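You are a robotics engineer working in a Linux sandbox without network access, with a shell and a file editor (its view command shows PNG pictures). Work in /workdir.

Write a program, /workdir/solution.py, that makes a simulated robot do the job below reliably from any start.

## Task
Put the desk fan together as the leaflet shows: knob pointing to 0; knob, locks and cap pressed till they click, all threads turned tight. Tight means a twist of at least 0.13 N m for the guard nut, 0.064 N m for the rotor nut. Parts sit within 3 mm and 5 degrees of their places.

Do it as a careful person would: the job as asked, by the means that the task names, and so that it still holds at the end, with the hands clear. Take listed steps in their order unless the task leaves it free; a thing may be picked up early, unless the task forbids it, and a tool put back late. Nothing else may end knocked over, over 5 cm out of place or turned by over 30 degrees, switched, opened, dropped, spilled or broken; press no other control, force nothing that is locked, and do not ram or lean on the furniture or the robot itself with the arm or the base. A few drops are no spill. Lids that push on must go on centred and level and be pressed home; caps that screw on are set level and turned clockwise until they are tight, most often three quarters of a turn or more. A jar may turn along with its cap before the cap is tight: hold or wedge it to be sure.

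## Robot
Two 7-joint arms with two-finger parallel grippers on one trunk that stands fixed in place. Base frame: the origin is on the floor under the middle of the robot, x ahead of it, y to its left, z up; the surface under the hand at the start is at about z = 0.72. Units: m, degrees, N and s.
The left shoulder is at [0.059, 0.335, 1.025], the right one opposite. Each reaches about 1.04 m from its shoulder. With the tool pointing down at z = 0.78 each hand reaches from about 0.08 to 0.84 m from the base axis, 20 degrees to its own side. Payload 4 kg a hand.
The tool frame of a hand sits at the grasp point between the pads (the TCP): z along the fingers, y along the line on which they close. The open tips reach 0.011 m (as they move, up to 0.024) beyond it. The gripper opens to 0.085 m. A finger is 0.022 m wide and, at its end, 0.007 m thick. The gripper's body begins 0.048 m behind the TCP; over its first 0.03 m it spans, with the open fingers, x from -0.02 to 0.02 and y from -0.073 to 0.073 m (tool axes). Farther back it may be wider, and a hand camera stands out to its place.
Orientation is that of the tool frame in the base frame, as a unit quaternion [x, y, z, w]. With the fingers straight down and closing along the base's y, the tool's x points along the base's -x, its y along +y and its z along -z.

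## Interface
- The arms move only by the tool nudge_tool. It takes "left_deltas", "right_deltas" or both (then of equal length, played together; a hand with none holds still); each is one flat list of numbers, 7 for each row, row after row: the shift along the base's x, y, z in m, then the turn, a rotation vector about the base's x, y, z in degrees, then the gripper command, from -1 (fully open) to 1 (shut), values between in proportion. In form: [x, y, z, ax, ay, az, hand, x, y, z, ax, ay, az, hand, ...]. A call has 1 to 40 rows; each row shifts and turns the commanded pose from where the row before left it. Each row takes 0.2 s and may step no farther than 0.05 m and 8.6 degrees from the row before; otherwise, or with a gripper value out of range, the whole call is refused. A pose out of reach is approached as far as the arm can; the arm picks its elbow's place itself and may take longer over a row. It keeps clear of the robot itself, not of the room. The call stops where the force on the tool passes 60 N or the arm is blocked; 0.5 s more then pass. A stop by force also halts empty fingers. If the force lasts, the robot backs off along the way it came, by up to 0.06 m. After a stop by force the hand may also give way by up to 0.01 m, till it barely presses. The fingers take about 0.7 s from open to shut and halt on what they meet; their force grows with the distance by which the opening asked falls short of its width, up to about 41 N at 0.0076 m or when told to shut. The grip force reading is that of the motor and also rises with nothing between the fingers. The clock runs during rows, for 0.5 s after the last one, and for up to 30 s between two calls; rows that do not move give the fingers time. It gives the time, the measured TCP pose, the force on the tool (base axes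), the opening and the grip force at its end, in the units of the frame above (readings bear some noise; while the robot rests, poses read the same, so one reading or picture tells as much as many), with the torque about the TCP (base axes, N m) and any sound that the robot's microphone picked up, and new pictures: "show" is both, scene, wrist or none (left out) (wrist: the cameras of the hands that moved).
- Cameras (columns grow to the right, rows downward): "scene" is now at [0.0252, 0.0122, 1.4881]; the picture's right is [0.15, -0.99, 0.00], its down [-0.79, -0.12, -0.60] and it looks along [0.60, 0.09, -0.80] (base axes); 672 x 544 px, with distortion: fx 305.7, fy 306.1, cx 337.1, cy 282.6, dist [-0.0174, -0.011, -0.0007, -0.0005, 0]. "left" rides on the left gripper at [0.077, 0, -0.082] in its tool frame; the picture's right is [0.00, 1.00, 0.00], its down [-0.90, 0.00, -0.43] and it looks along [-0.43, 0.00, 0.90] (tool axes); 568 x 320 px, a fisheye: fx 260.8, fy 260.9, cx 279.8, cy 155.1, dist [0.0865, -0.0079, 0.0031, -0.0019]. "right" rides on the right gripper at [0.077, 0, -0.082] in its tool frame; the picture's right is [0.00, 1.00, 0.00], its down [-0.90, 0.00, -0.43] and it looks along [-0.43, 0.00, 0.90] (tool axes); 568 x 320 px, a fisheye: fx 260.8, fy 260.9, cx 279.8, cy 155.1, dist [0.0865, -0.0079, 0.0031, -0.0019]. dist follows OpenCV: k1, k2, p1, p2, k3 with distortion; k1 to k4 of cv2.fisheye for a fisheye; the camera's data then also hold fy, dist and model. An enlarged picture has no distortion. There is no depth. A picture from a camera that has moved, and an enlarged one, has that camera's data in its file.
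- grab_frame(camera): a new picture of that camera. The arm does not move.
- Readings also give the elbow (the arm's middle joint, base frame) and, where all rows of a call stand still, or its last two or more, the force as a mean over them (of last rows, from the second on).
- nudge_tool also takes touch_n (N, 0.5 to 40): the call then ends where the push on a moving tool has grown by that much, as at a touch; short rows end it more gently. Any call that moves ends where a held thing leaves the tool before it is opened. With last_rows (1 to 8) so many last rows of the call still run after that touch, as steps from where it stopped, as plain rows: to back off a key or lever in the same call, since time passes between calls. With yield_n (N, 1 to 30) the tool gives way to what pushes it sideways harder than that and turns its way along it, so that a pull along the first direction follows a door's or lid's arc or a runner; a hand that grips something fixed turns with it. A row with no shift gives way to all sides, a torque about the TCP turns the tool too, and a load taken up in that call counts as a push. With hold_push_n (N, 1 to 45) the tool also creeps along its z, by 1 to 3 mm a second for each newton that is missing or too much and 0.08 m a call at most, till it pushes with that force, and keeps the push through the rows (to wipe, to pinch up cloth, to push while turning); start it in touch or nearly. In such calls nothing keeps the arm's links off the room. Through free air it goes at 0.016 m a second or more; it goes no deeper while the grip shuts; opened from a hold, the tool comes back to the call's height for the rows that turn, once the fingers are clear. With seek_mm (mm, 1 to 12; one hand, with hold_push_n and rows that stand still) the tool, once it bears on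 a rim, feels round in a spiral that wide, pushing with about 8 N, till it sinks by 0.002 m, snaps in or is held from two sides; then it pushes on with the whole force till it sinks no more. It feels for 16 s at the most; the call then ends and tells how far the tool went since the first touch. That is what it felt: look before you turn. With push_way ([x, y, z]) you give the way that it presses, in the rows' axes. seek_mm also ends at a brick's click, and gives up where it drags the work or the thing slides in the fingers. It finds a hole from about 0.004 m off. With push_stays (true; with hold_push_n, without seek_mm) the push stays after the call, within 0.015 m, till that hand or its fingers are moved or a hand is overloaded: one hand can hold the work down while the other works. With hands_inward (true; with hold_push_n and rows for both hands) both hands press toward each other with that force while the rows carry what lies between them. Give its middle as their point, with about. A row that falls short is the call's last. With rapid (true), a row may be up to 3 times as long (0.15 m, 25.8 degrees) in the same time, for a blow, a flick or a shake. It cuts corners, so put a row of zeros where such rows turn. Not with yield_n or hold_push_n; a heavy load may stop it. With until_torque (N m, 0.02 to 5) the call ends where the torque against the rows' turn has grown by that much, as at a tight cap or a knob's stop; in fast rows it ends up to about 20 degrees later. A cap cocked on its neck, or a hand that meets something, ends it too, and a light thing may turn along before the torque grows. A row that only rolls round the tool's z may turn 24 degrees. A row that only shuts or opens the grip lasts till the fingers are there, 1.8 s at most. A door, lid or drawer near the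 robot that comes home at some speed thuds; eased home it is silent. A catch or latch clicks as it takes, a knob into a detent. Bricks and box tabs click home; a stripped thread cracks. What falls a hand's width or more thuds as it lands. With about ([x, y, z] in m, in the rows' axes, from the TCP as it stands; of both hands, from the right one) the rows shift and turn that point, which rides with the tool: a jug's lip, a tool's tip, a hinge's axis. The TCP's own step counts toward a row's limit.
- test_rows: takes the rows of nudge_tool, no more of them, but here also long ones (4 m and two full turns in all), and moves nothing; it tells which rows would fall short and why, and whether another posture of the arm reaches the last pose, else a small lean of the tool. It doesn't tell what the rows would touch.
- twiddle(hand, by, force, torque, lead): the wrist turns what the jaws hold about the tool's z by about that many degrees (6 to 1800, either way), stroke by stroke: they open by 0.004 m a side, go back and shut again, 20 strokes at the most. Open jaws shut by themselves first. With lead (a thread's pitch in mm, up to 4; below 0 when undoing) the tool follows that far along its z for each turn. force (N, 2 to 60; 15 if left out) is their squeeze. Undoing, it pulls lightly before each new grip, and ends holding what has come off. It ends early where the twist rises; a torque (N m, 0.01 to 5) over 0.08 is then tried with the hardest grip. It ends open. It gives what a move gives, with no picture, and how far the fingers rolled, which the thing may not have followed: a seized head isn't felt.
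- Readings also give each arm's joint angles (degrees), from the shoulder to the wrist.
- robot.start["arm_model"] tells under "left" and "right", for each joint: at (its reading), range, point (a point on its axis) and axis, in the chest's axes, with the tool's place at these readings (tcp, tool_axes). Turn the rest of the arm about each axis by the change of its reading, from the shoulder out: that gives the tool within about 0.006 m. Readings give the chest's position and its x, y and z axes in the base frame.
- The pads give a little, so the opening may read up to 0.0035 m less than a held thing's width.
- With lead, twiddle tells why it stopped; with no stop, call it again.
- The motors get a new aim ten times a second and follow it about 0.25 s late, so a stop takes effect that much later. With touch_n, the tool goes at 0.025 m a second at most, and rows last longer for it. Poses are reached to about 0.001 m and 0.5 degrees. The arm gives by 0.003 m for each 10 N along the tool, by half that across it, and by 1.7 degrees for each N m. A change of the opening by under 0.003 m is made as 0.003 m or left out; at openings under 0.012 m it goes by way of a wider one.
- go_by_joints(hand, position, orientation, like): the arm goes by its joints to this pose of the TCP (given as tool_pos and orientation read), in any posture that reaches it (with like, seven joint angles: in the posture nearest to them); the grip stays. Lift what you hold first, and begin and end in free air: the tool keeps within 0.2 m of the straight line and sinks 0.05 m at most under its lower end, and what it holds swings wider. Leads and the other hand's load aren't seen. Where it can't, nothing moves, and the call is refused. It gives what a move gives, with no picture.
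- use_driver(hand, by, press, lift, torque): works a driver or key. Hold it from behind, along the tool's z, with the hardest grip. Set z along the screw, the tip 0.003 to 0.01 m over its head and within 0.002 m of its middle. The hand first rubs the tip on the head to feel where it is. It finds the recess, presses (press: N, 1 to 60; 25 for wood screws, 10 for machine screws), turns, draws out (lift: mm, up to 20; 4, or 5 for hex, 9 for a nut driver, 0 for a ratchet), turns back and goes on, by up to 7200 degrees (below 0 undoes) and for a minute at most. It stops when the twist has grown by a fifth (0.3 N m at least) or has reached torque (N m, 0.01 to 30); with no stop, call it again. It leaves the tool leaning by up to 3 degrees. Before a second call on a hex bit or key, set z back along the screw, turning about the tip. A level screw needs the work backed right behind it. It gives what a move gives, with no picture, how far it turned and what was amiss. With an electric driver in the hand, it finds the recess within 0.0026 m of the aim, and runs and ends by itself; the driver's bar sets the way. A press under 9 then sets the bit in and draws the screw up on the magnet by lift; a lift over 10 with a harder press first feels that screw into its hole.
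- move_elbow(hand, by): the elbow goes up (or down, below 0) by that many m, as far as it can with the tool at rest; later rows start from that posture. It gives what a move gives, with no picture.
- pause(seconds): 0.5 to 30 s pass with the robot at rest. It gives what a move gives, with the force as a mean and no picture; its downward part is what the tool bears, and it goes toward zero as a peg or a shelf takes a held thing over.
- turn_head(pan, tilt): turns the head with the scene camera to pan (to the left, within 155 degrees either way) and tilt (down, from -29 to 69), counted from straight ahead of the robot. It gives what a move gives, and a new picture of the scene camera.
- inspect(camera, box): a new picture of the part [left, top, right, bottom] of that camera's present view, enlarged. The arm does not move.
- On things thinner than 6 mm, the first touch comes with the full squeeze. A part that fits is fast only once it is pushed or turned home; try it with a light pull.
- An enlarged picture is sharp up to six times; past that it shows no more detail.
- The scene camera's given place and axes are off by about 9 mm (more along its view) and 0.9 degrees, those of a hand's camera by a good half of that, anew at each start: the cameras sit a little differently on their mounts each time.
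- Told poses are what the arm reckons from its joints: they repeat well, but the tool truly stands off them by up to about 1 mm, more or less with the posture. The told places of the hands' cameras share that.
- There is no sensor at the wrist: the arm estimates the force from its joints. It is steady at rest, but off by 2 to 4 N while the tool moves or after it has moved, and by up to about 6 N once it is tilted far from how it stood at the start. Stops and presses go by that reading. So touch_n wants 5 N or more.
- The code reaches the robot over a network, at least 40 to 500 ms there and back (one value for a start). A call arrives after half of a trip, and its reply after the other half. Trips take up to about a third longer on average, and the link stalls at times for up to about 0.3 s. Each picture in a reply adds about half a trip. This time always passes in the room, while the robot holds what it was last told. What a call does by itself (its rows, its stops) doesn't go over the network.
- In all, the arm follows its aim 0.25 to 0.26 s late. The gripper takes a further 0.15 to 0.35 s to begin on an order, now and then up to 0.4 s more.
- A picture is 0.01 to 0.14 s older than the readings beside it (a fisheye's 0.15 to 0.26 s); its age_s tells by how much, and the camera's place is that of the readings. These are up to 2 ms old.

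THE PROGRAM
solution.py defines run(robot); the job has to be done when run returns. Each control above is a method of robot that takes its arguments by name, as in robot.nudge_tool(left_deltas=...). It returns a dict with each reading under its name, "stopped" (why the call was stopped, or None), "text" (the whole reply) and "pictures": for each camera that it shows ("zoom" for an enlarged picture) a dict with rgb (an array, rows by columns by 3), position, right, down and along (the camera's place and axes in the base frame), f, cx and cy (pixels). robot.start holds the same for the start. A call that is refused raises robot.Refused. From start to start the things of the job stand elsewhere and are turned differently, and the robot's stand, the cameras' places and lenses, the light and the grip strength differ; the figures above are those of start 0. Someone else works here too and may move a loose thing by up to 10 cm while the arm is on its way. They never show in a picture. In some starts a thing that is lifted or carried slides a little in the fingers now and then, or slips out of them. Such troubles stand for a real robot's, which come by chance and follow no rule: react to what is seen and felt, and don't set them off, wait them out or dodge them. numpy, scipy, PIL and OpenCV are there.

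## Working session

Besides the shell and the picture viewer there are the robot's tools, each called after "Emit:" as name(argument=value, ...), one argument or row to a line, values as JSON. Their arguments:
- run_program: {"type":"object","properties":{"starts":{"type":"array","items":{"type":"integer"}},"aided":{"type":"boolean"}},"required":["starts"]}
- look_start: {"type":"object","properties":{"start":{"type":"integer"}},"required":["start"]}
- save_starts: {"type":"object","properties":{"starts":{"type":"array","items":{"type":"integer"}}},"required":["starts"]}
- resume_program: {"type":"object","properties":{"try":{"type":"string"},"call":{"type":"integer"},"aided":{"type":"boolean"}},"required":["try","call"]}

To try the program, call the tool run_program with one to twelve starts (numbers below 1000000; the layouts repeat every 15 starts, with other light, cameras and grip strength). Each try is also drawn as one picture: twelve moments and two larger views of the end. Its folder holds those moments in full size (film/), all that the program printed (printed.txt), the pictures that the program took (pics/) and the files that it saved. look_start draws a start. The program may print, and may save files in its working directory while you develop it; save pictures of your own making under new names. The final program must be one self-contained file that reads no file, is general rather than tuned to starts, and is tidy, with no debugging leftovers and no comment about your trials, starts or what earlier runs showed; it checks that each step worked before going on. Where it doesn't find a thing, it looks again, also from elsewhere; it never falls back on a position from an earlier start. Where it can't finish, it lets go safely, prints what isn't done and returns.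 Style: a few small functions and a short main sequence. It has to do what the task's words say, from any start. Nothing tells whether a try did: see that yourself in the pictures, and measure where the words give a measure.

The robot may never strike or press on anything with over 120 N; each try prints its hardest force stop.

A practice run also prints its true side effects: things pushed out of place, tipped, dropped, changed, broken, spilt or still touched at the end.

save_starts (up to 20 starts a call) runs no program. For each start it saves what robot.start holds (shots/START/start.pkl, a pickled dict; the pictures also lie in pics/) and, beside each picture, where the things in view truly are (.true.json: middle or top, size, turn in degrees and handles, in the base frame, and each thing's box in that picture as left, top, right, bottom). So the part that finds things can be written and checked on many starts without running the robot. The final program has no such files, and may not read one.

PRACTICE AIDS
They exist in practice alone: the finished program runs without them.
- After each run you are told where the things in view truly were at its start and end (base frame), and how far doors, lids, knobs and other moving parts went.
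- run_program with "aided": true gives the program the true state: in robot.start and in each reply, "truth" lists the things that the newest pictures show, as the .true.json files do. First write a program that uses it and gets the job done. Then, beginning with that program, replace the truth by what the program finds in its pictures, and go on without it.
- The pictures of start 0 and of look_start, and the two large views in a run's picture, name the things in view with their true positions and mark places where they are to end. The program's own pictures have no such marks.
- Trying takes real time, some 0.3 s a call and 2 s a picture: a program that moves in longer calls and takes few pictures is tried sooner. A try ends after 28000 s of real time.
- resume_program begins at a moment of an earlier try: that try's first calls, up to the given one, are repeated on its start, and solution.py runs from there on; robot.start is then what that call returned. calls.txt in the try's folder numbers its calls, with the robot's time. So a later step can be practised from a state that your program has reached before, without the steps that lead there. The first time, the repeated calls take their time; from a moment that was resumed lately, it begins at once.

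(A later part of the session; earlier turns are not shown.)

```bash
cd /workdir/dev; ls -la; wc -l p*.py; cat b.sh; cat p0_head.py p3_arm.py
```

```text
total 264
drwxr-xr-x 2 agent agent  4096 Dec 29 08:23 .
drwxr-xr-x 8 agent agent  4096 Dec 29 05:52 ..
-rwxr-xr-x 1 agent agent   209 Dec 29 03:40 b.sh
-rw-r--r-- 1 agent agent   176 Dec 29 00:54 calL0.npy
-rw-r--r-- 1 agent agent   176 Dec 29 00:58 calL1.npy
-rw-r--r-- 1 agent agent   176 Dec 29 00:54 calR0.npy
-rw-r--r-- 1 agent agent   176 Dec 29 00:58 calR1.npy
-rw-r--r-- 1 agent agent   614 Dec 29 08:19 crop.py
-rw-r--r-- 1 agent agent   574 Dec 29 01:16 dbg.py
-rw-r--r-- 1 agent agent  1624 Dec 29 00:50 e1.py
-rw-r--r-- 1 agent agent   889 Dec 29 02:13 e10.py
-rw-r--r-- 1 agent agent   749 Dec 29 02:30 e11.py
-rw-r--r-- 1 agent agent  1848 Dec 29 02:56 e12.py
-rw-r--r-- 1 agent agent  2193 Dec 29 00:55 e2.py
-rw-r--r-- 1 agent agent   889 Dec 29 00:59 e3.py
-rw-r--r-- 1 agent agent   671 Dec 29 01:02 e4.py
-rw-r--r-- 1 agent agent   842 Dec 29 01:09 e5.py
-rw-r--r-- 1 agent agent   981 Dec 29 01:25 e6.py
-rw-r--r-- 1 agent agent  1968 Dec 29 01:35 e7.py
-rw-r--r-- 1 agent agent   116 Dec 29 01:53 e8.py
-rw-r--r-- 1 agent agent  1514 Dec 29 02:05 e9.py
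-rw-r--r-- 1 agent agent  1339 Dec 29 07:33 e_drop.py
-rw-r--r-- 1 agent agent  5674 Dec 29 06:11 e_flip.py
-rw-r--r-- 1 agent agent   577 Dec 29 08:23 e_flip2.py
-rw-r--r-- 1 agent agent   921 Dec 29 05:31 e_lean.py
-rw-r--r-- 1 agent agent   135 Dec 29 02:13 ed.py
-rwxr-xr-x 1 agent agent   387 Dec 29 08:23 fl.sh
-rw-r--r-- 1 agent agent  1636 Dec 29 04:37 glare.py
-rw-r--r-- 1 agent agent  6227 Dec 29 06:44 harness.py
-rw-r--r-- 1 agent agent   338 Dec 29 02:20 lay.py
-rw-r--r-- 1 agent agent  3282 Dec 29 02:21 ld.py
-rwxr-xr-x 1 agent agent   346 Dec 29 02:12 lg.sh
-rw-r--r-- 1 agent agent  4410 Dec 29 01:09 lib0.py
-rwxr-xr-x 1 agent agent    44 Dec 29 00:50 mk.sh
-rw-r--r-- 1 agent agent   474 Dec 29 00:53 mont.py
-rw-r--r-- 1 agent agent  4290 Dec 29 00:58 off.py
-rw-r--r-- 1 agent agent  2165 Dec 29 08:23 p0_head.py
-rw-r--r-- 1 agent agent 10201 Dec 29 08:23 p1_models.py
-rw-r--r-- 1 agent agent  7634 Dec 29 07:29 p2_vision.py
-rw-r--r-- 1 agent agent  4655 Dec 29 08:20 p2b_search.py
-rw-r--r-- 1 agent agent  9769 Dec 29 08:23 p3_arm.py
-rw-r--r-- 1 agent agent  2398 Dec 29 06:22 p4_calib.py
-rw-r--r-- 1 agent agent  9136 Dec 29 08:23 p5_bench.py
-rw-r--r-- 1 agent agent 14273 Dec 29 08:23 p6_handle.py
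-rw-r--r-- 1 agent agent 10006 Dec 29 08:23 p6b_fallen.py
-rw-r--r-- 1 agent agent  4618 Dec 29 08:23 p7_main.py
-rw-r--r-- 1 agent agent   541 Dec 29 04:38 sc.py
-rwxr-xr-x 1 agent agent   374 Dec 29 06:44 sm.sh
   87 p0_head.py
  182 p1_models.py
  145 p2_vision.py
   82 p2b_search.py
  204 p3_arm.py
   44 p4_calib.py
  181 p5_bench.py
  284 p6_handle.py
  201 p6b_fallen.py
  113 p7_main.py
 1523 total
#!/bin/bash
cd /workdir/dev; cat p[0-9]*.py harness.py "$@" > /workdir/solution.py; cd /tmp; python3 -m pyflakes /workdir/solution.py 2>/dev/null | head; python3 -c "exec(open('/workdir/solution.py').read())"
"""Puts the desk fan together, in the order of its leaflet.

Every part is known by the shape of its edges. The hand cameras, first calibrated on the fan's
base, find a part before it is gripped, measure it in the fingers and check it once it is placed.
Lengths are in metres and angles in degrees; the drawings of the parts are in millimetres.
"""
from collections import namedtuple
from contextlib import suppress
from dataclasses import dataclass
from functools import cache, partial
from itertools import product

import cv2
import numpy as np
from scipy.optimize import least_squares, linear_sum_assignment
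from scipy.spatial.transform import Rotation

MM = 0.001
TABLE = 0.72
UP = np.array([0.0, 0.0, 1.0])
RNG = np.random.default_rng(0)


class Trouble(Exception):
    """An attempt that failed, and that may be repeated."""


class Lost(Exception):
    """Something without which the job cannot go on."""


# ---------------------------------------------------------------- poses

def pose(at=(0, 0, 0), yaw=0.0):
    """The upright pose at a place, as a 4 x 4 matrix."""
    return twist([*at, 0, 0, np.radians(yaw)])


def at(x, y, z, yaw=0):
    """The same, for a place in millimetres."""
    return pose(np.array([x, y, z]) * MM, yaw)


def twist(six):
    """The pose for a shift and a rotation vector."""
    out = np.eye(4)
    out[:3, :3], out[:3, 3] = Rotation.from_rotvec(six[3:]).as_matrix(), six[:3]
    return out


def moved(frame, points):
    return np.asarray(points) @ frame[:3, :3].T + frame[:3, 3]


def raised(frame, height):
    return pose(UP * height) @ frame


def inv(frame):
    return np.linalg.inv(frame)


def unit(vectors):
    return vectors / (np.linalg.norm(vectors, axis=-1, keepdims=True) + 1e-12)


def wrap(angle, period=360):
    return (angle + period / 2) % period - period / 2


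def bearing(vector):
    return np.degrees(np.arctan2(vector[1], vector[0]))


def yaw_of(frame):
    return bearing(frame[:, 1]) - 90


def tilt_of(frame):
    return np.degrees(np.arccos(np.clip(frame[2, 2], -1, 1)))


def apart(a, b):
    """The level distance between two poses."""
    return np.linalg.norm(a[:2, 3] - b[:2, 3])




# ---------------------------------------------------------------- the arms

OPEN = 0.085
HIGH = TABLE + 0.25


def tool_pose(at, heading, lean=0.0):
    """Fingers down, the camera's side towards a heading, the fingers leaning towards that side."""
    out = pose(at)
    out[:3, :3] = Rotation.from_euler("ZXY", [heading, 180, lean], degrees=True).as_matrix()
    return out


def heading_of(tool):
    return bearing(tool[:, 1]) + 90


def lean_of(tool):
    return np.degrees(np.arctan2(tool[2, 0], -tool[2, 2]))


def tip_reach(width):
    """How far the fingertips stand beyond the grasp point at an opening."""
    return np.sqrt(0.05715 ** 2 - (width / 2 - 0.0053) ** 2) - 0.0324


def hand_boxes(width):
    """The lower and upper corners of boxes round the fingers, the body and the camera."""
    gap, tip = width / 2 / MM, tip_reach(width) / MM
    finger = np.array([[(-11, gap, tip - 18), (11, gap + 8, tip)],
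                       [(-13, gap, tip - 42), (13, gap + 17, tip - 18)],
                       [(-20, gap - 5, -78), (20, gap + 32, tip - 42)]])
    other = finger.copy()
    other[:, :, 1] = -finger[:, ::-1, 1]
    rest = [[(-20, -40, -78), (20, 40, -48)], [(-53, -45, -310), (45, 45, -78)],
            [(40, -48, -125), (105, 48, -75)]]
    return np.concatenate([finger, other, rest]) * MM


def hand_corners(tool, width):
    return moved(tool, np.array([list(product(*box.T)) for box in hand_boxes(width)]))


def behind_hand(tool, width, points, eye):
    """Which points the fingers or the gripper's body hide from an eye."""
    eye, points = moved(inv(tool), eye), moved(inv(tool), points)
    ends = (hand_boxes(width)[:7, :, None] - eye) / (points - eye + 1e-12)
    enter, leave = ends.min(1).max(-1), ends.max(1).min(-1)
    return ((enter < leave) & (enter < 1) & (leave > 0)).any(0)


Load = namedtuple("Load", "shape hold width")


class Arm:
    """One arm with its gripper and camera."""

    def __init__(self, robot, side):
        self.robot, self.side, self.sign = robot, side, 1 if side == "left" else -1
        self.shoulder = np.array([0.059, 0.335 * self.sign, 1.025])
        self.clicks, self.load, self.origin, self.spill = 0, None, None, None
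        self.note(robot.start)
        self.lens = robot.start["pictures"][side]
        self.eye = inv(self.tool) @ camera_pose(self.lens)
        self.mount, self.opening = np.zeros(6), OPEN

    def note(self, reply):
        read = lambda name: reply[f"{self.side}_{name}"]
        self.reply, self.width, self.force = reply, read("grip_width"), np.array(read("force"))
        self.tool = pose(read("tool_pos"))
        self.tool[:3, :3] = Rotation.from_quat(read("orientation")).as_matrix()
        self.clicks += any("snap" in line for line in reply["text"].splitlines() if "heard" in line)
        if self.load and (self.width < self.load.width - 0.004 or "left the tool" in reply["text"]):
            self.load, self.spill = None, self.tool @ inv(self.load.hold)
            raise Trouble("the part slipped out of the fingers")
        return reply

    def roll(self, tool):
        """How far a pose is turned from facing away from the shoulder."""
        return wrap(heading_of(tool) - bearing(tool[:3, 3] - self.shoulder))

    def strain(self, tool):
        """0 for an easy pose, 1 near the end of the arm's reach or of a joint's range."""
        wrist = moved(tool, (0, 0, -0.31)) - self.shoulder
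        stretch = np.linalg.norm(wrist)
        bend = np.degrees(np.arccos(wrist @ tool[:3, 2] / stretch)) - np.interp(
            stretch, (0.3, 0.5, 0.68, 0.735), (86, 56, 26, 0))
        return max(0, (stretch - 0.66) / 0.06, (0.38 - stretch) / 0.08, (bend - 85) / 22,
                   (abs(self.roll(tool)) - 60) / 90)

    def play(self, rows, **options):
        command = 1 - 2 * np.clip(self.opening, 0, OPEN) / OPEN
        for first in range(0, len(rows), 40):
            flat = [float(value) for row in rows[first:first + 40] for value in (*row, command)]
            if self.note(self.robot.nudge_tool(**{f"{self.side}_deltas": flat}, **options))["stopped"]:
                break
        return self.reply["stopped"]

    def path(self, start, goal, step):
        """Poses along the straight way between two, turning the way that the wrist allows."""
        shift = goal[:3, 3] - start[:3, 3]
        turn = self.roll(goal) - self.roll(start) + wrap(
            bearing(goal[:3, 3] - self.shoulder) - bearing(start[:3, 3] - self.shoulder))
        swing = Rotation.from_matrix((inv(start) @ pose(yaw=-turn) @ goal)[:3, :3]).as_rotvec()
        angle = abs(turn) + np.degrees(np.linalg.norm(swing))
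        count = int(max(np.linalg.norm(shift) / step, angle / 8)) + 1
        return [pose(start[:3, 3] + share * shift, share * turn) @ pose(-start[:3, 3]) @ start
                @ twist([0, 0, 0, *share * swing]) for share in np.linspace(0, 1, count + 1)]

    def move(self, goal, step=0.035, **options):
        """Goes straight to a pose, by steps of that length. Tells why it stopped, if it did."""
        path = self.path(self.tool, goal, step)
        rows = [[*(b - a)[:3, 3], *Rotation.from_matrix((b @ inv(a))[:3, :3]).as_rotvec(degrees=True)]
                for a, b in zip(path, path[1:])]
        return self.play(rows + [[0] * 6], **options)

    def settle(self, goal, step=0.035):
        """Goes to a pose through free air, and takes out what is left of the error."""
        self.move(goal, step)
        if np.linalg.norm((goal - self.tool)[:3, 3]) > 0.7 * MM:
            self.move(goal)

    def travel(self, goal, height=HIGH, step=0.035):
        """Rises, crosses over to a pose and comes down on it."""
        low = [end for end in (self.tool, goal) if end[2, 3] < height - 0.005]
        for way in [raised(end, height - end[2, 3]) for end in low] + [goal]:
            if self.move(way, step):
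                raise Trouble(f"the {self.side} arm was stopped on its way")

    def swing(self, goal, like=None):
        """Goes to a pose by the joints. Unlike rows, this does not turn a steep wrist over."""
        like = like or [-self.sign * bearing(goal[:3, 3] - self.shoulder), 45, 0, 90, 0,
                        60 - 1.7 * lean_of(goal), 0]
        self.note(self.robot.go_by_joints(
            hand=self.side, position=goal[:3, 3].tolist(), like=like,
            orientation=Rotation.from_matrix(goal[:3, :3]).as_quat().tolist()))

    def easy(self, point):
        """The pose that suits the wrist best, high over a point."""
        return tool_pose([*point[:2], HIGH], bearing(point - self.shoulder), 20)

    def rise(self):
        """Goes straight up, and there takes a steep lean out of the hand."""
        self.move(raised(self.tool, max(HIGH - self.tool[2, 3], 0)), 0.02)
        if lean_of(self.tool) > 45:
            with suppress(self.robot.Refused):
                self.swing(self.easy(self.tool[:3, 3]))

    def park(self):
        """Goes aside, and there puts the elbow back where it is of most use."""
        aside = tool_pose((0.38, 0.5 * self.sign, HIGH + 0.07), 30 * self.sign)
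        if apart(self.tool, aside) > 0.02:
            self.travel(aside)
            with suppress(self.robot.Refused):
                self.swing(aside, [-10, 10, -25, 100, 5, 70, 0])

    def grip(self, opening):
        self.opening = opening
        self.play([[0] * 6])

    def aimed(self, point, distance, heading, lean):
        """The pose in which the camera looks at a point from a distance."""
        tool = tool_pose((0, 0, 0), heading, lean)
        return pose(point - moved(tool @ self.eye, (0, 0, distance))) @ tool

    def watch(self, point, distance, leans=(25, 15, 5)):
        """Brings the camera to look at a point, the easiest way."""
        self.opening = OPEN
        goal = min((self.aimed(point, distance, bearing(point - self.shoulder), lean)
                    for lean in leans), key=self.strain)
        self.travel(raised(goal, max(HIGH - goal[2, 3], 0)))

    def unseen(self, tool, width, load, points):
        """Which points are hidden from the camera by the hand and its load, or out of its view."""
        camera = tool @ self.eye
        local = moved(inv(camera), points)
        out = behind_hand(tool, width, points, camera[:3, 3])
        if load:
            part, drum = load.hold @ inv(tool), (load.shape.radius / MM, 0, load.shape.height / MM)
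            out |= hidden(moved(part, points), moved(part, camera[:3, 3]), [drum])
        return out | (abs(local[:, 1]) > 0.62 * np.hypot(local[:, 0], local[:, 2]))

    def look(self, shape, where, held=False):
        return self.view(moved(where, shape.middle), shape.size + 0.015, held)

    def view(self, point, radius, held=False):
        """An enlarged picture of the surroundings of a point, or of the part that is held."""
        lens, local = self.lens, moved(inv(self.tool @ self.eye @ twist(self.mount)), point)
        angle = np.arctan2(np.linalg.norm(local[:2]), local[2])
        bent = angle * np.polyval([*lens["dist"][::-1], 1], angle ** 2)
        middle = lens["f"] * bent * unit(local[:2]) + (lens["cx"], lens["cy"])
        half = np.clip(lens["f"] * np.arctan(radius / np.linalg.norm(local)), 35, 190)
        return View(zoom(self.robot, self.side, middle, half, lens), self.mount,
                    partial(self.unseen, self.tool, self.width, None if held else self.load))


def zoom(robot, camera, middle, half, lens):
    size = np.array(lens["rgb"].shape[1::-1])
    middle = np.clip(middle, (half, 10), size - (half, 10))
    reach = np.array([half, min(half / 2, middle[1], size[1] - middle[1])])
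    frame = np.clip([middle - reach, middle + reach], 0, size)
    return robot.inspect(camera=camera, box=frame.ravel().tolist())["pictures"]["zoom"]
```

```bash
cd /workdir/dev; cat p1_models.py p2_vision.py
```

```text
# ---------------------------------------------------------------- drawings of the parts

BLUE, YELLOW, RED = (-0.7, 0, 0.7), (0.7, 0, -0.7), (0.8, -0.4, -0.4)
INK, GREY = (1, 0, -0.3), (0, 0, 0)


def edge(points, outward, z, fillet=0.0, facing=1, tone=GREY):
    """Rows of: a point on a level edge, the normals of its wall and face, rounding, colour."""
    rows = np.zeros((len(points), 13))
    rows[:, :2], rows[:, 2], rows[:, 3:5] = np.multiply(points, MM), z * MM, outward
    rows[:, 8], rows[:, 9], rows[:, 10:] = facing, fillet * MM, tone
    return rows


def spokes(count, start=0.0, span=360.0):
    angles = np.radians(start + span * (np.arange(count) + 0.5) / count)
    return np.c_[np.cos(angles), np.sin(angles)]


def circle(radius, z, count=48, hole=False, at=(0, 0), arc=(0, 360), **kind):
    out = spokes(count, *arc)
    return edge(out * radius + at, -out if hole else out, z, **kind)


def flank(radius, z, **kind):
    """Points on the upright lines that may bound a round wall, as it is seen from one side."""
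    rows = circle(radius, z, 24, fillet=0.01, facing=0, **kind)
    rows[:, 3:5], rows[:, 6:8] = spokes(24, -7.5), spokes(24, 7.5)
    return rows


def box(half_x, half_y, z, count=12, corner=1.0, hole=False, at=(0, 0), **kind):
    half, along = np.array([half_x, half_y]), np.linspace(-1, 1, count)[:, None]
    out = np.repeat(spokes(4, -45).round(), count, axis=0)
    points = out * half + np.tile(along, (4, 1)) * abs(out[:, ::-1]) * (half - corner)
    return edge(points + at, -out if hole else out, z, **kind)


def outline(corners, z, parts=1, **kind):
    """The edge of a polygon whose corners go clockwise round its matter."""
    corners = np.c_[corners, z * np.ones(len(corners))]
    sides = np.roll(corners, -1, axis=0) - corners
    points = np.vstack([corners + sides * (part + 0.5) / parts for part in range(parts)])
    outward = np.tile(unit(sides[:, :2])[:, ::-1] * [-1, 1], (parts, 1))
    return edge(points[:, :2], outward, points[:, 2], **kind)


def fluted(radius, depth, lobes, z, phase, **kind):
    angles = 2 * np.pi * np.arange(8 * lobes) / (8 * lobes)
    reach = radius - depth * (1 - np.cos(lobes * (angles - np.radians(phase)))) / 2
    return outline((np.c_[np.cos(angles), np.sin(angles)] * reach[:, None])[::-1], z, **kind)


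def dots(points, z):
    return np.c_[points, np.full(len(points), z)] * MM


class Shape:
    """A thing's edges, its colours, the drums that hide them, and the turn after which it repeats."""

    def __init__(self, name, edges, marks=(), drums=((0, 0, 0),), period=0, wires=()):
        self.name, self.edges, self.marks = name, np.vstack(edges), marks
        self.drums, self.period, self.part = drums, period, self
        self.radius = np.linalg.norm(self.edges[:, :2], axis=1).max()
        self.height = self.edges[:, 2].max()
        self.middle = (self.edges[:, :3].min(0) + self.edges[:, :3].max(0)) / 2
        self.size = np.linalg.norm(self.edges[:, :3] - self.middle, axis=1).max()
        self.stances = [pose(yaw=yaw) for yaw in range(0, period or 1, 6 if self.radius > 0.03 else 10)]
        self.hull = np.vstack([self.edges[:, :3]] + [dots(spokes(8 + int(radius)) * radius, z)
                                                     for radius, *ends in (*drums, *wires) for z in ends])

    def under(self, part, point):
        """This shape with a round part standing on it."""
        shown = np.linalg.norm(self.edges[:, :2] - point[:2], axis=1) > part.radius + 2 * MM
        return Shape(self.name, [self.edges[shown], part.edges + np.r_[point, np.zeros(10)]],
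                     period=self.period)


class Drum(Shape):
    """The plain outline by which a small part is known however it lies.

    Its underside is the end on which a ring of some radius fits better than `plain`.
    """

    def __init__(self, part, paint, tone, radii, height, ring, plain=0.42, more=()):
        self.underside = Shape("underside", [circle(ring, 0, 24, hole=True, facing=-1)])
        ends = [circle(radius, z, 32, fillet=0.01, facing=facing, tone=tone)
                for radius, z, facing in zip(radii, (0, height), (-1, 1))]
        flanks = [flank(np.interp(share, (0, 1), radii), share * height, tone=tone)
                  for share in np.linspace(0.1, 0.9, 12)]
        super().__init__(part.name, [*ends, *flanks, *more],
                         [(paint, dots(spokes(8) * 0.7 * radii[1], height / 2))],
                         [(0.7 * radii[1], 0, height)], 360)
        self.part, self.plain, self.size = part, plain, 0.1
        self.flip = twist([0, 0, self.height, np.pi, 0, 0])
        on_side = twist([-self.height / 2, 0, self.radius, 0, np.pi / 2, 0])
        self.stances = [pose(), self.flip, *[pose(yaw=yaw) @ on_side for yaw in range(0, 360, 12)]]


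CORNERS = spokes(4) * 107
STEM = (0, -122)
FIGURES = [
    [-8, 231, -21, 238, -30, 252, -34, 269, -34, 297, -30, 312, -20, 326, -9, 330, 8, 330, 19, 324,
     29, 311, 33, 292, 32, 267, 28, 249, 21, 238, 8, 232],
    [-2, 248, 8, 252, 12, 270, 11, 302, 8, 309, 2, 314, -9, 309, -13, 294, -12, 258, -9, 252],
    [208, 96, 208, 112, 229, 113, 229, 173, 208, 162, 207, 176, 231, 194, 252, 194, 252, 113,
     272, 112, 272, 96],
    [216, -129, 216, -110, 256, -70, 261, -58, 252, -46, 242, -49, 235, -59, 216, -56, 224, -38,
     240, -30, 259, -30, 271, -34, 282, -50, 281, -69, 274, -80, 243, -112, 284, -114, 284, -129]]
BLADE = np.array([
    (23.8, -7.6, 7.5), (23.2, 7.4, 16.9), (31.4, 14.2, 18.1), (41.6, 26, 19.1), (53.9, 43.1, 19.9),
    (61, 44.7, 18.7), (70.6, 41.3, 16.7), (78.9, 22, 12.7), (81.4, 8.7, 10), (81.7, -6.5, 7),
    (73.6, -17.3, 4.9), (66, -21.4, 4), (58.6, -20.9, 4), (47.4, -17.6, 4.4)])

DIGITS = Shape("digits", [outline(np.reshape(figure, (-1, 2)) / 10 + STEM, 28.2, 2, tone=INK)
                          for figure in FIGURES], drums=[(41, 28, 100)], period=360)
SHAFT = Shape("shaft", [circle(11.5, 115, 32), circle(7, 122.3, 24), box(3.7, 3.7, 147.2, 5, 1),
                        circle(2.4, 156, 12)], drums=[(7, 115, 122), (4, 122, 147), (2.8, 147, 156)])
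MOTOR = Shape("motor", [circle(40.9, 100, 64, fillet=2.2), box(15.8, 15.8, 104.4, 10, 2),
                        SHAFT.edges[::2]], drums=[(41, 28, 100), (12, 100, 114), *SHAFT.drums])
BASE = Shape(
    "base", [box(74.8, 109.8, 28, 24, 32, at=(0, -40), fillet=4, tone=BLUE),
             box(74.8, 109.8, 0, 24, 32, at=(0, -40), fillet=3, facing=-1, tone=BLUE),
             MOTOR.edges, DIGITS.edges[::2]],
    [("blue", dots(spokes(12) * (62, 90) + (0, -40), 28)), ("pale", dots(spokes(8) * 30, 100))],
    MOTOR.drums, 360)
STAND = Shape("stand", [box(63, 25, 28), box(63, 15, 88)], drums=MOTOR.drums)
TRAY = Shape("tray", [box(119.5, 194.5, 12, 81, 12), box(117, 192, 12, 80, 12, hole=True)],
             [("grey", box(107, 182, 4, 8, 12)[:, :3]), ("table", box(137, 212, 0, 8, 12)[:, :3])],
             period=180)
REAR_GUARD = Shape(
    "rear guard", [circle(97, 44, 96), circle(92, 44, 96, hole=True), circle(97, 32, facing=-1),
                   circle(35.8, 4.6), box(16.2, 16.2, 4.6, 12, 2, hole=True),
                   *[circle(8.9, 43.5, 16, at=at, arc=(bearing(at) - 90, 180)) for at in CORNERS],
                   *[circle(1.8, 58, 6, at=at) for at in CORNERS]],
    [("pale", dots(spokes(12) * 94.5, 44))], period=90, wires=[(92, 20), (85, 9), (72, 4), (54, 3)])
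FRONT_GUARD = Shape(
    "front guard", [circle(96.8, 9.2, 96, tone=BLUE, fillet=0.01),
                    circle(96.8, 0, 96, tone=BLUE, facing=-1),
                    circle(25.9, 42.2, fillet=1.5), circle(12, 49, 32),
                    *[circle(3.1, 5.2, 10, at=at, hole=True) for at in CORNERS],
                    *[circle(9.3, 5.2, 20, at=at, arc=(bearing(at) - 110, 220), tone=BLUE, fillet=0.01)
                      for at in CORNERS]],
    [("pale", dots(spokes(6) * 16, 42))], [(26, 28, 42), (13, 42, 48.5)], 90,
    [(92, 15), (85, 24), (70, 29), (55, 30), (40, 30)])
ROTOR = Shape(
    "rotor", [circle(20.9, 26.2, 64, fillet=1), box(4.2, 4.2, 26.2, 8, hole=True),
              *[outline(moved(pose(yaw=yaw), BLADE)[:, :2], BLADE[:, 2], 3, tone=BLUE)
                for yaw in range(0, 360, 90)]],
    [("blue", dots(np.r_[spokes(4) * 14, spokes(4, -35) * 55], 15))], [(21, 0, 25)], 90)
GUARD_NUT = Shape(
    "guard nut", [fluted(23.4, 2.3, 12, 14, 15), circle(13.35, 14, hole=True),
                  circle(23.9, 1.3, facing=-1, tone=BLUE)],
    [("blue", dots(spokes(8) * 17.5, 14))], period=30)
ROTOR_NUT = Shape("rotor nut", [fluted(13.1, 1.8, 8, 15.6, 22.5), circle(14, 0.5, facing=-1)],
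                  [("pale", dots(spokes(8) * 7, 16))], period=45)
KNOB = Shape(
    "knob", [fluted(14, 0.6, 18, 16, 10, fillet=1.5)[::2], circle(14.1, 0, facing=-1),
             box(1.2, 4.95, 16.5, 10, 0.4, at=(0, 6.9), tone=RED)],
    [("red", dots([(0, 4), (0, 7), (0, 10)], 16.5)), ("pale", dots(spokes(5, 135, 270) * 8, 16))],
    period=360)
LOCK = Shape("lock", [circle(7.4, 14.6, 32), circle(7.8, 14, 24, fillet=0.01, tone=YELLOW),
                      circle(7.8, 0, facing=-1, tone=YELLOW)], [("yellow", dots(spokes(4) * 4, 15))])
CAP = Shape("cap", [circle(20.1, 12.8, 32), circle(20.6, 12, 24, fillet=0.01, tone=BLUE),
                    circle(20.6, 0, facing=-1, tone=BLUE)],
            [("blue", dots(np.r_[spokes(4) * 15, spokes(4) * 5], 13))])
PIN = Shape(
    "pin", [circle(1.8, 8.8, 12), circle(3, 3, 24, tone=YELLOW),
            circle(9.3, 0, 32, arc=(-65, 220), tone=BLUE, fillet=0.01),
            circle(9.3, -3, 32, arc=(-65, 220), tone=BLUE, facing=-1),
            circle(96.8, 4, 24, at=-CORNERS[0], arc=(22, 46), tone=BLUE, fillet=0.01),
            circle(96.8, -5.2, 24, at=-CORNERS[0], arc=(22, 46), tone=BLUE, facing=-1)],
    drums=[(2, 0, 8)])
FALLEN = {drum.part: drum for drum in (
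    Drum(KNOB, "bright", GREY, (14.1, 13.7), 15.7, 3.1),
    Drum(ROTOR_NUT, "bright", GREY, (13.8, 12.3), 15.6, 3),
    Drum(GUARD_NUT, "blue", GREY, (23.8, 22.5), 14, 23.8, 0.75,
         [circle(13.35, 14, 24, hole=True), circle(13.35, 0, 24, hole=True, facing=-1)]),
    Drum(LOCK, "yellow", YELLOW, (7.8, 7.7), 14.5, 3.2),
    Drum(CAP, "blue", BLUE, (20.9, 20.5), 12.3, 13))}
# ---------------------------------------------------------------- seeing

class View:
    """An undistorted picture with the pose of its camera, corrected for the way it is mounted."""

    def __init__(self, picture, mount=np.zeros(6), blocked=None):
        self.told = camera_pose(picture)
        self.camera = self.told @ twist(mount)
        self.focal, self.centre = picture["f"], np.array([picture["cx"], picture["cy"]])
        self.rgb, self.blocked = picture["rgb"], blocked
        self.light = cv2.GaussianBlur(self.rgb.astype(np.float32), (0, 0), 0.8) + 25
        self.paints = paints(self)
        self.unglared = max(np.mean(self.rgb.min(2) < 244), 0.6)

    def project(self, points):
        local = moved(inv(self.camera), points)
        return local[..., :2] / np.maximum(local[..., 2:], MM) * self.focal + self.centre

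    def shows(self, points):
        pixels = self.project(points)
        inside = ((pixels > 3) & (pixels < np.array(self.light.shape[1::-1]) - 4)).all(axis=-1)
        return inside & ~self.blocked(points) if self.blocked else inside

    def blank(self, points):
        """Takes the colours off a thing that is known, so that nothing else is found there."""
        border = cv2.convexHull(self.project(points).clip(-9999, 9999).astype(np.int32))
        for paint in self.paints.values():
            cv2.fillConvexPoly(paint, border, 0)


def camera_pose(picture):
    out = pose(picture["position"])
    axes = np.array([picture["right"], picture["down"], picture["along"]]).T
    out[:3, :3] = Rotation.from_matrix(axes).as_matrix()
    return out


def sample(image, pixels):
    return cv2.remap(image, pixels.astype(np.float32), None, cv2.INTER_LINEAR,
                     borderMode=cv2.BORDER_REPLICATE)


def hidden(points, eye, drums):
    """Which points lie behind one of the upright drums (radius, bottom, top)."""
    out = np.zeros(len(points), bool)
    ray = eye - points
    nearest = -(points[:, :2] * ray[:, :2]).sum(1) / ((ray[:, :2] ** 2).sum(1) + 1e-12)
    for radius, bottom, top in np.multiply(drums, MM):
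        ends = (np.array([[bottom], [top]]) - points[:, 2]) / (ray[:, 2] + 1e-12)
        first, last = np.maximum(ends.min(0), 0), ends.max(0)
        closest = points[:, :2] + ray[:, :2] * np.clip(nearest, first, last)[:, None]
        out |= (last > first) & (np.linalg.norm(closest, axis=1) < radius - 0.5 * MM)
    return out


def visible_edges(view, shape, where, anywhere=False):
    """The edge points of a shape that the view should show, their directions and colours."""
    eye = moved(inv(where), view.camera[:3, 3])
    points, wall, face, fillet, tones = np.split(shape.edges, [3, 6, 9, 10], axis=1)
    along, ray = np.cross(wall, face), eye - points
    face_on = (ray * face).sum(1) > 0
    sides = ((ray * wall).sum(1) > 0).astype(int) + face_on
    tones = np.where(face_on[:, None], tones, -tones)
    bulge = unit(np.cross(along, ray))
    bulge *= np.sign((bulge * (wall + face)).sum(1, keepdims=True))
    keep = ((sides == 1) | (sides == 2) & (fillet[:, 0] == 0)) & ~hidden(points, eye, shape.drums)
    points = moved(where, points + fillet * (bulge - wall - face))
    keep &= anywhere or view.shows(points)
    return points[keep], along[keep] @ where[:3, :3].T, tones[keep]


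def across_edges(view, points, along):
    """The directions across edges, in space and in the picture, and the pixels in a metre there."""
    normals = unit(np.cross(points - view.camera[:3, 3], along))
    ahead, across = (view.project(points + way * MM) - view.project(points)
                     for way in (along, normals))
    square = unit(ahead)[:, ::-1] * [1, -1]
    scale = (across * square).sum(1) / MM
    return normals, square * np.sign(scale)[:, None], abs(scale)


def edge_candidates(view, shape, where, span, count=6):
    """The visible edge points, their normals, and the picture's edges near: offsets, strengths."""
    points, along, tones = visible_edges(view, shape, where)
    normals, square, scale = across_edges(view, points, along)
    if not len(points):
        return points, normals, np.zeros((0, count)), np.zeros((0, count))
    half = int(min(span * scale.max(), 200)) + 5
    grid = view.project(points)[:, None] + np.arange(-half, half + 1)[:, None] * square[:, None]
    ahead = square[:, None, ::-1] * [1, -1]
    profile = np.mean([sample(view.light, grid + s * ahead) for s in range(-2, 3)], axis=0)
    change = (profile[:, 2:] - profile[:, :-2]) / 2 / cv2.blur(profile, (13, 1))[:, 1:-1]
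    tint = (cv2.blur(change, (7, 1)) * tones[:, None]).sum(2)
    fitting = np.where(tones.any(1)[:, None], np.clip(tint / 0.012, 0, 1), 1)
    slope = np.linalg.norm(change, axis=2)
    before, middle, after = slope[:, :-2], slope[:, 1:-1], slope[:, 2:]
    peaks = np.where((middle > before) & (middle >= after), middle * fitting[:, 1:-1], 0)
    fine = np.clip((before - after) / (2 * (before - 2 * middle + after) - 1e-9), -0.5, 0.5)
    best = np.argsort(-peaks, axis=1)[:, :count]
    offsets = (best - half + 2 + np.take_along_axis(fine, best, 1)) / scale[:, None]
    peaks = np.take_along_axis(peaks, best, 1) ** 2
    return points, normals, offsets, peaks / (peaks + 0.025 ** 2)


Fit = namedtuple("Fit", "pose score")


def fit(views, shape, guess, spread, about=None, starts=120):
    """The pose near a guess at which a shape's edges lie best on those of some pictures.

    spread: how far off the guess may be, in mm and degrees along the axes of the frame `about`.
    """
    about = pose(moved(guess, shape.middle)) if about is None else about
    spread = np.r_[np.multiply(spread[:3], MM), np.radians(spread[3:])]
    grain = max(np.linalg.norm(guess[:3, 3] - views[0].camera[:3, 3]) / views[0].focal, 0.25 * MM)
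    state, where = np.zeros(6), guess
    for share, count in ((1, starts), (0.25, starts // 4), (0, 1)):
        span = share * np.linalg.norm(spread * [1, 1, 0.7, *[shape.radius / 2] * 3]) * 0.7 + 2 * grain
        seen = [edge_candidates(view, shape, where, 3 * span) for view in views]
        points, normals, offsets, strengths = map(np.concatenate, zip(*seen))
        if len(points) < 10:
            return Fit(guess, 0.0)
        jacobian = np.c_[normals @ about[:3, :3],
                         np.cross(points - about[:3, 3], normals) @ about[:3, :3]] * spread
        steps = RNG.normal(size=(count, 6)) * share * (np.arange(count) > 0)[:, None]
        for slack in np.r_[np.geomspace(span / 2, grain, 7), grain, grain]:
            misses = offsets - (steps @ jacobian.T)[..., None]
            votes = strengths / (1 + (misses / slack / 1.5) ** 2) ** 2
            weight, miss = votes.max(2), np.take_along_axis(misses, votes.argmax(2)[..., None], 2)
            pull = (weight[..., None] * jacobian).swapaxes(1, 2) / (3 * slack) ** 2
            steps += np.linalg.solve(pull @ jacobian + np.eye(6),
                                     pull @ miss - (state + steps)[..., None])[..., 0]
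        best = np.argmax(weight.mean(1) - 0.004 * ((state + steps) ** 2).sum(1))
        state = state + steps[best]
        where = about @ twist(state * spread) @ inv(about) @ guess
    return Fit(where, weight.mean() / views[-1].unglared)


def refit(views, shape, guess, near, far, about=None):
    """Fits a shape near a guess, or farther from it where it fits clearly better there."""
    near, far = np.multiply([near, far], [1] * 5 + [shape.period > 0])
    seen, other = (fit(views, shape, guess, spread, about) for spread in (near, far))
    if other.score > seen.score + 0.03:
        return fit(views, shape, other.pose, near + far / 5, about)
    return seen
```

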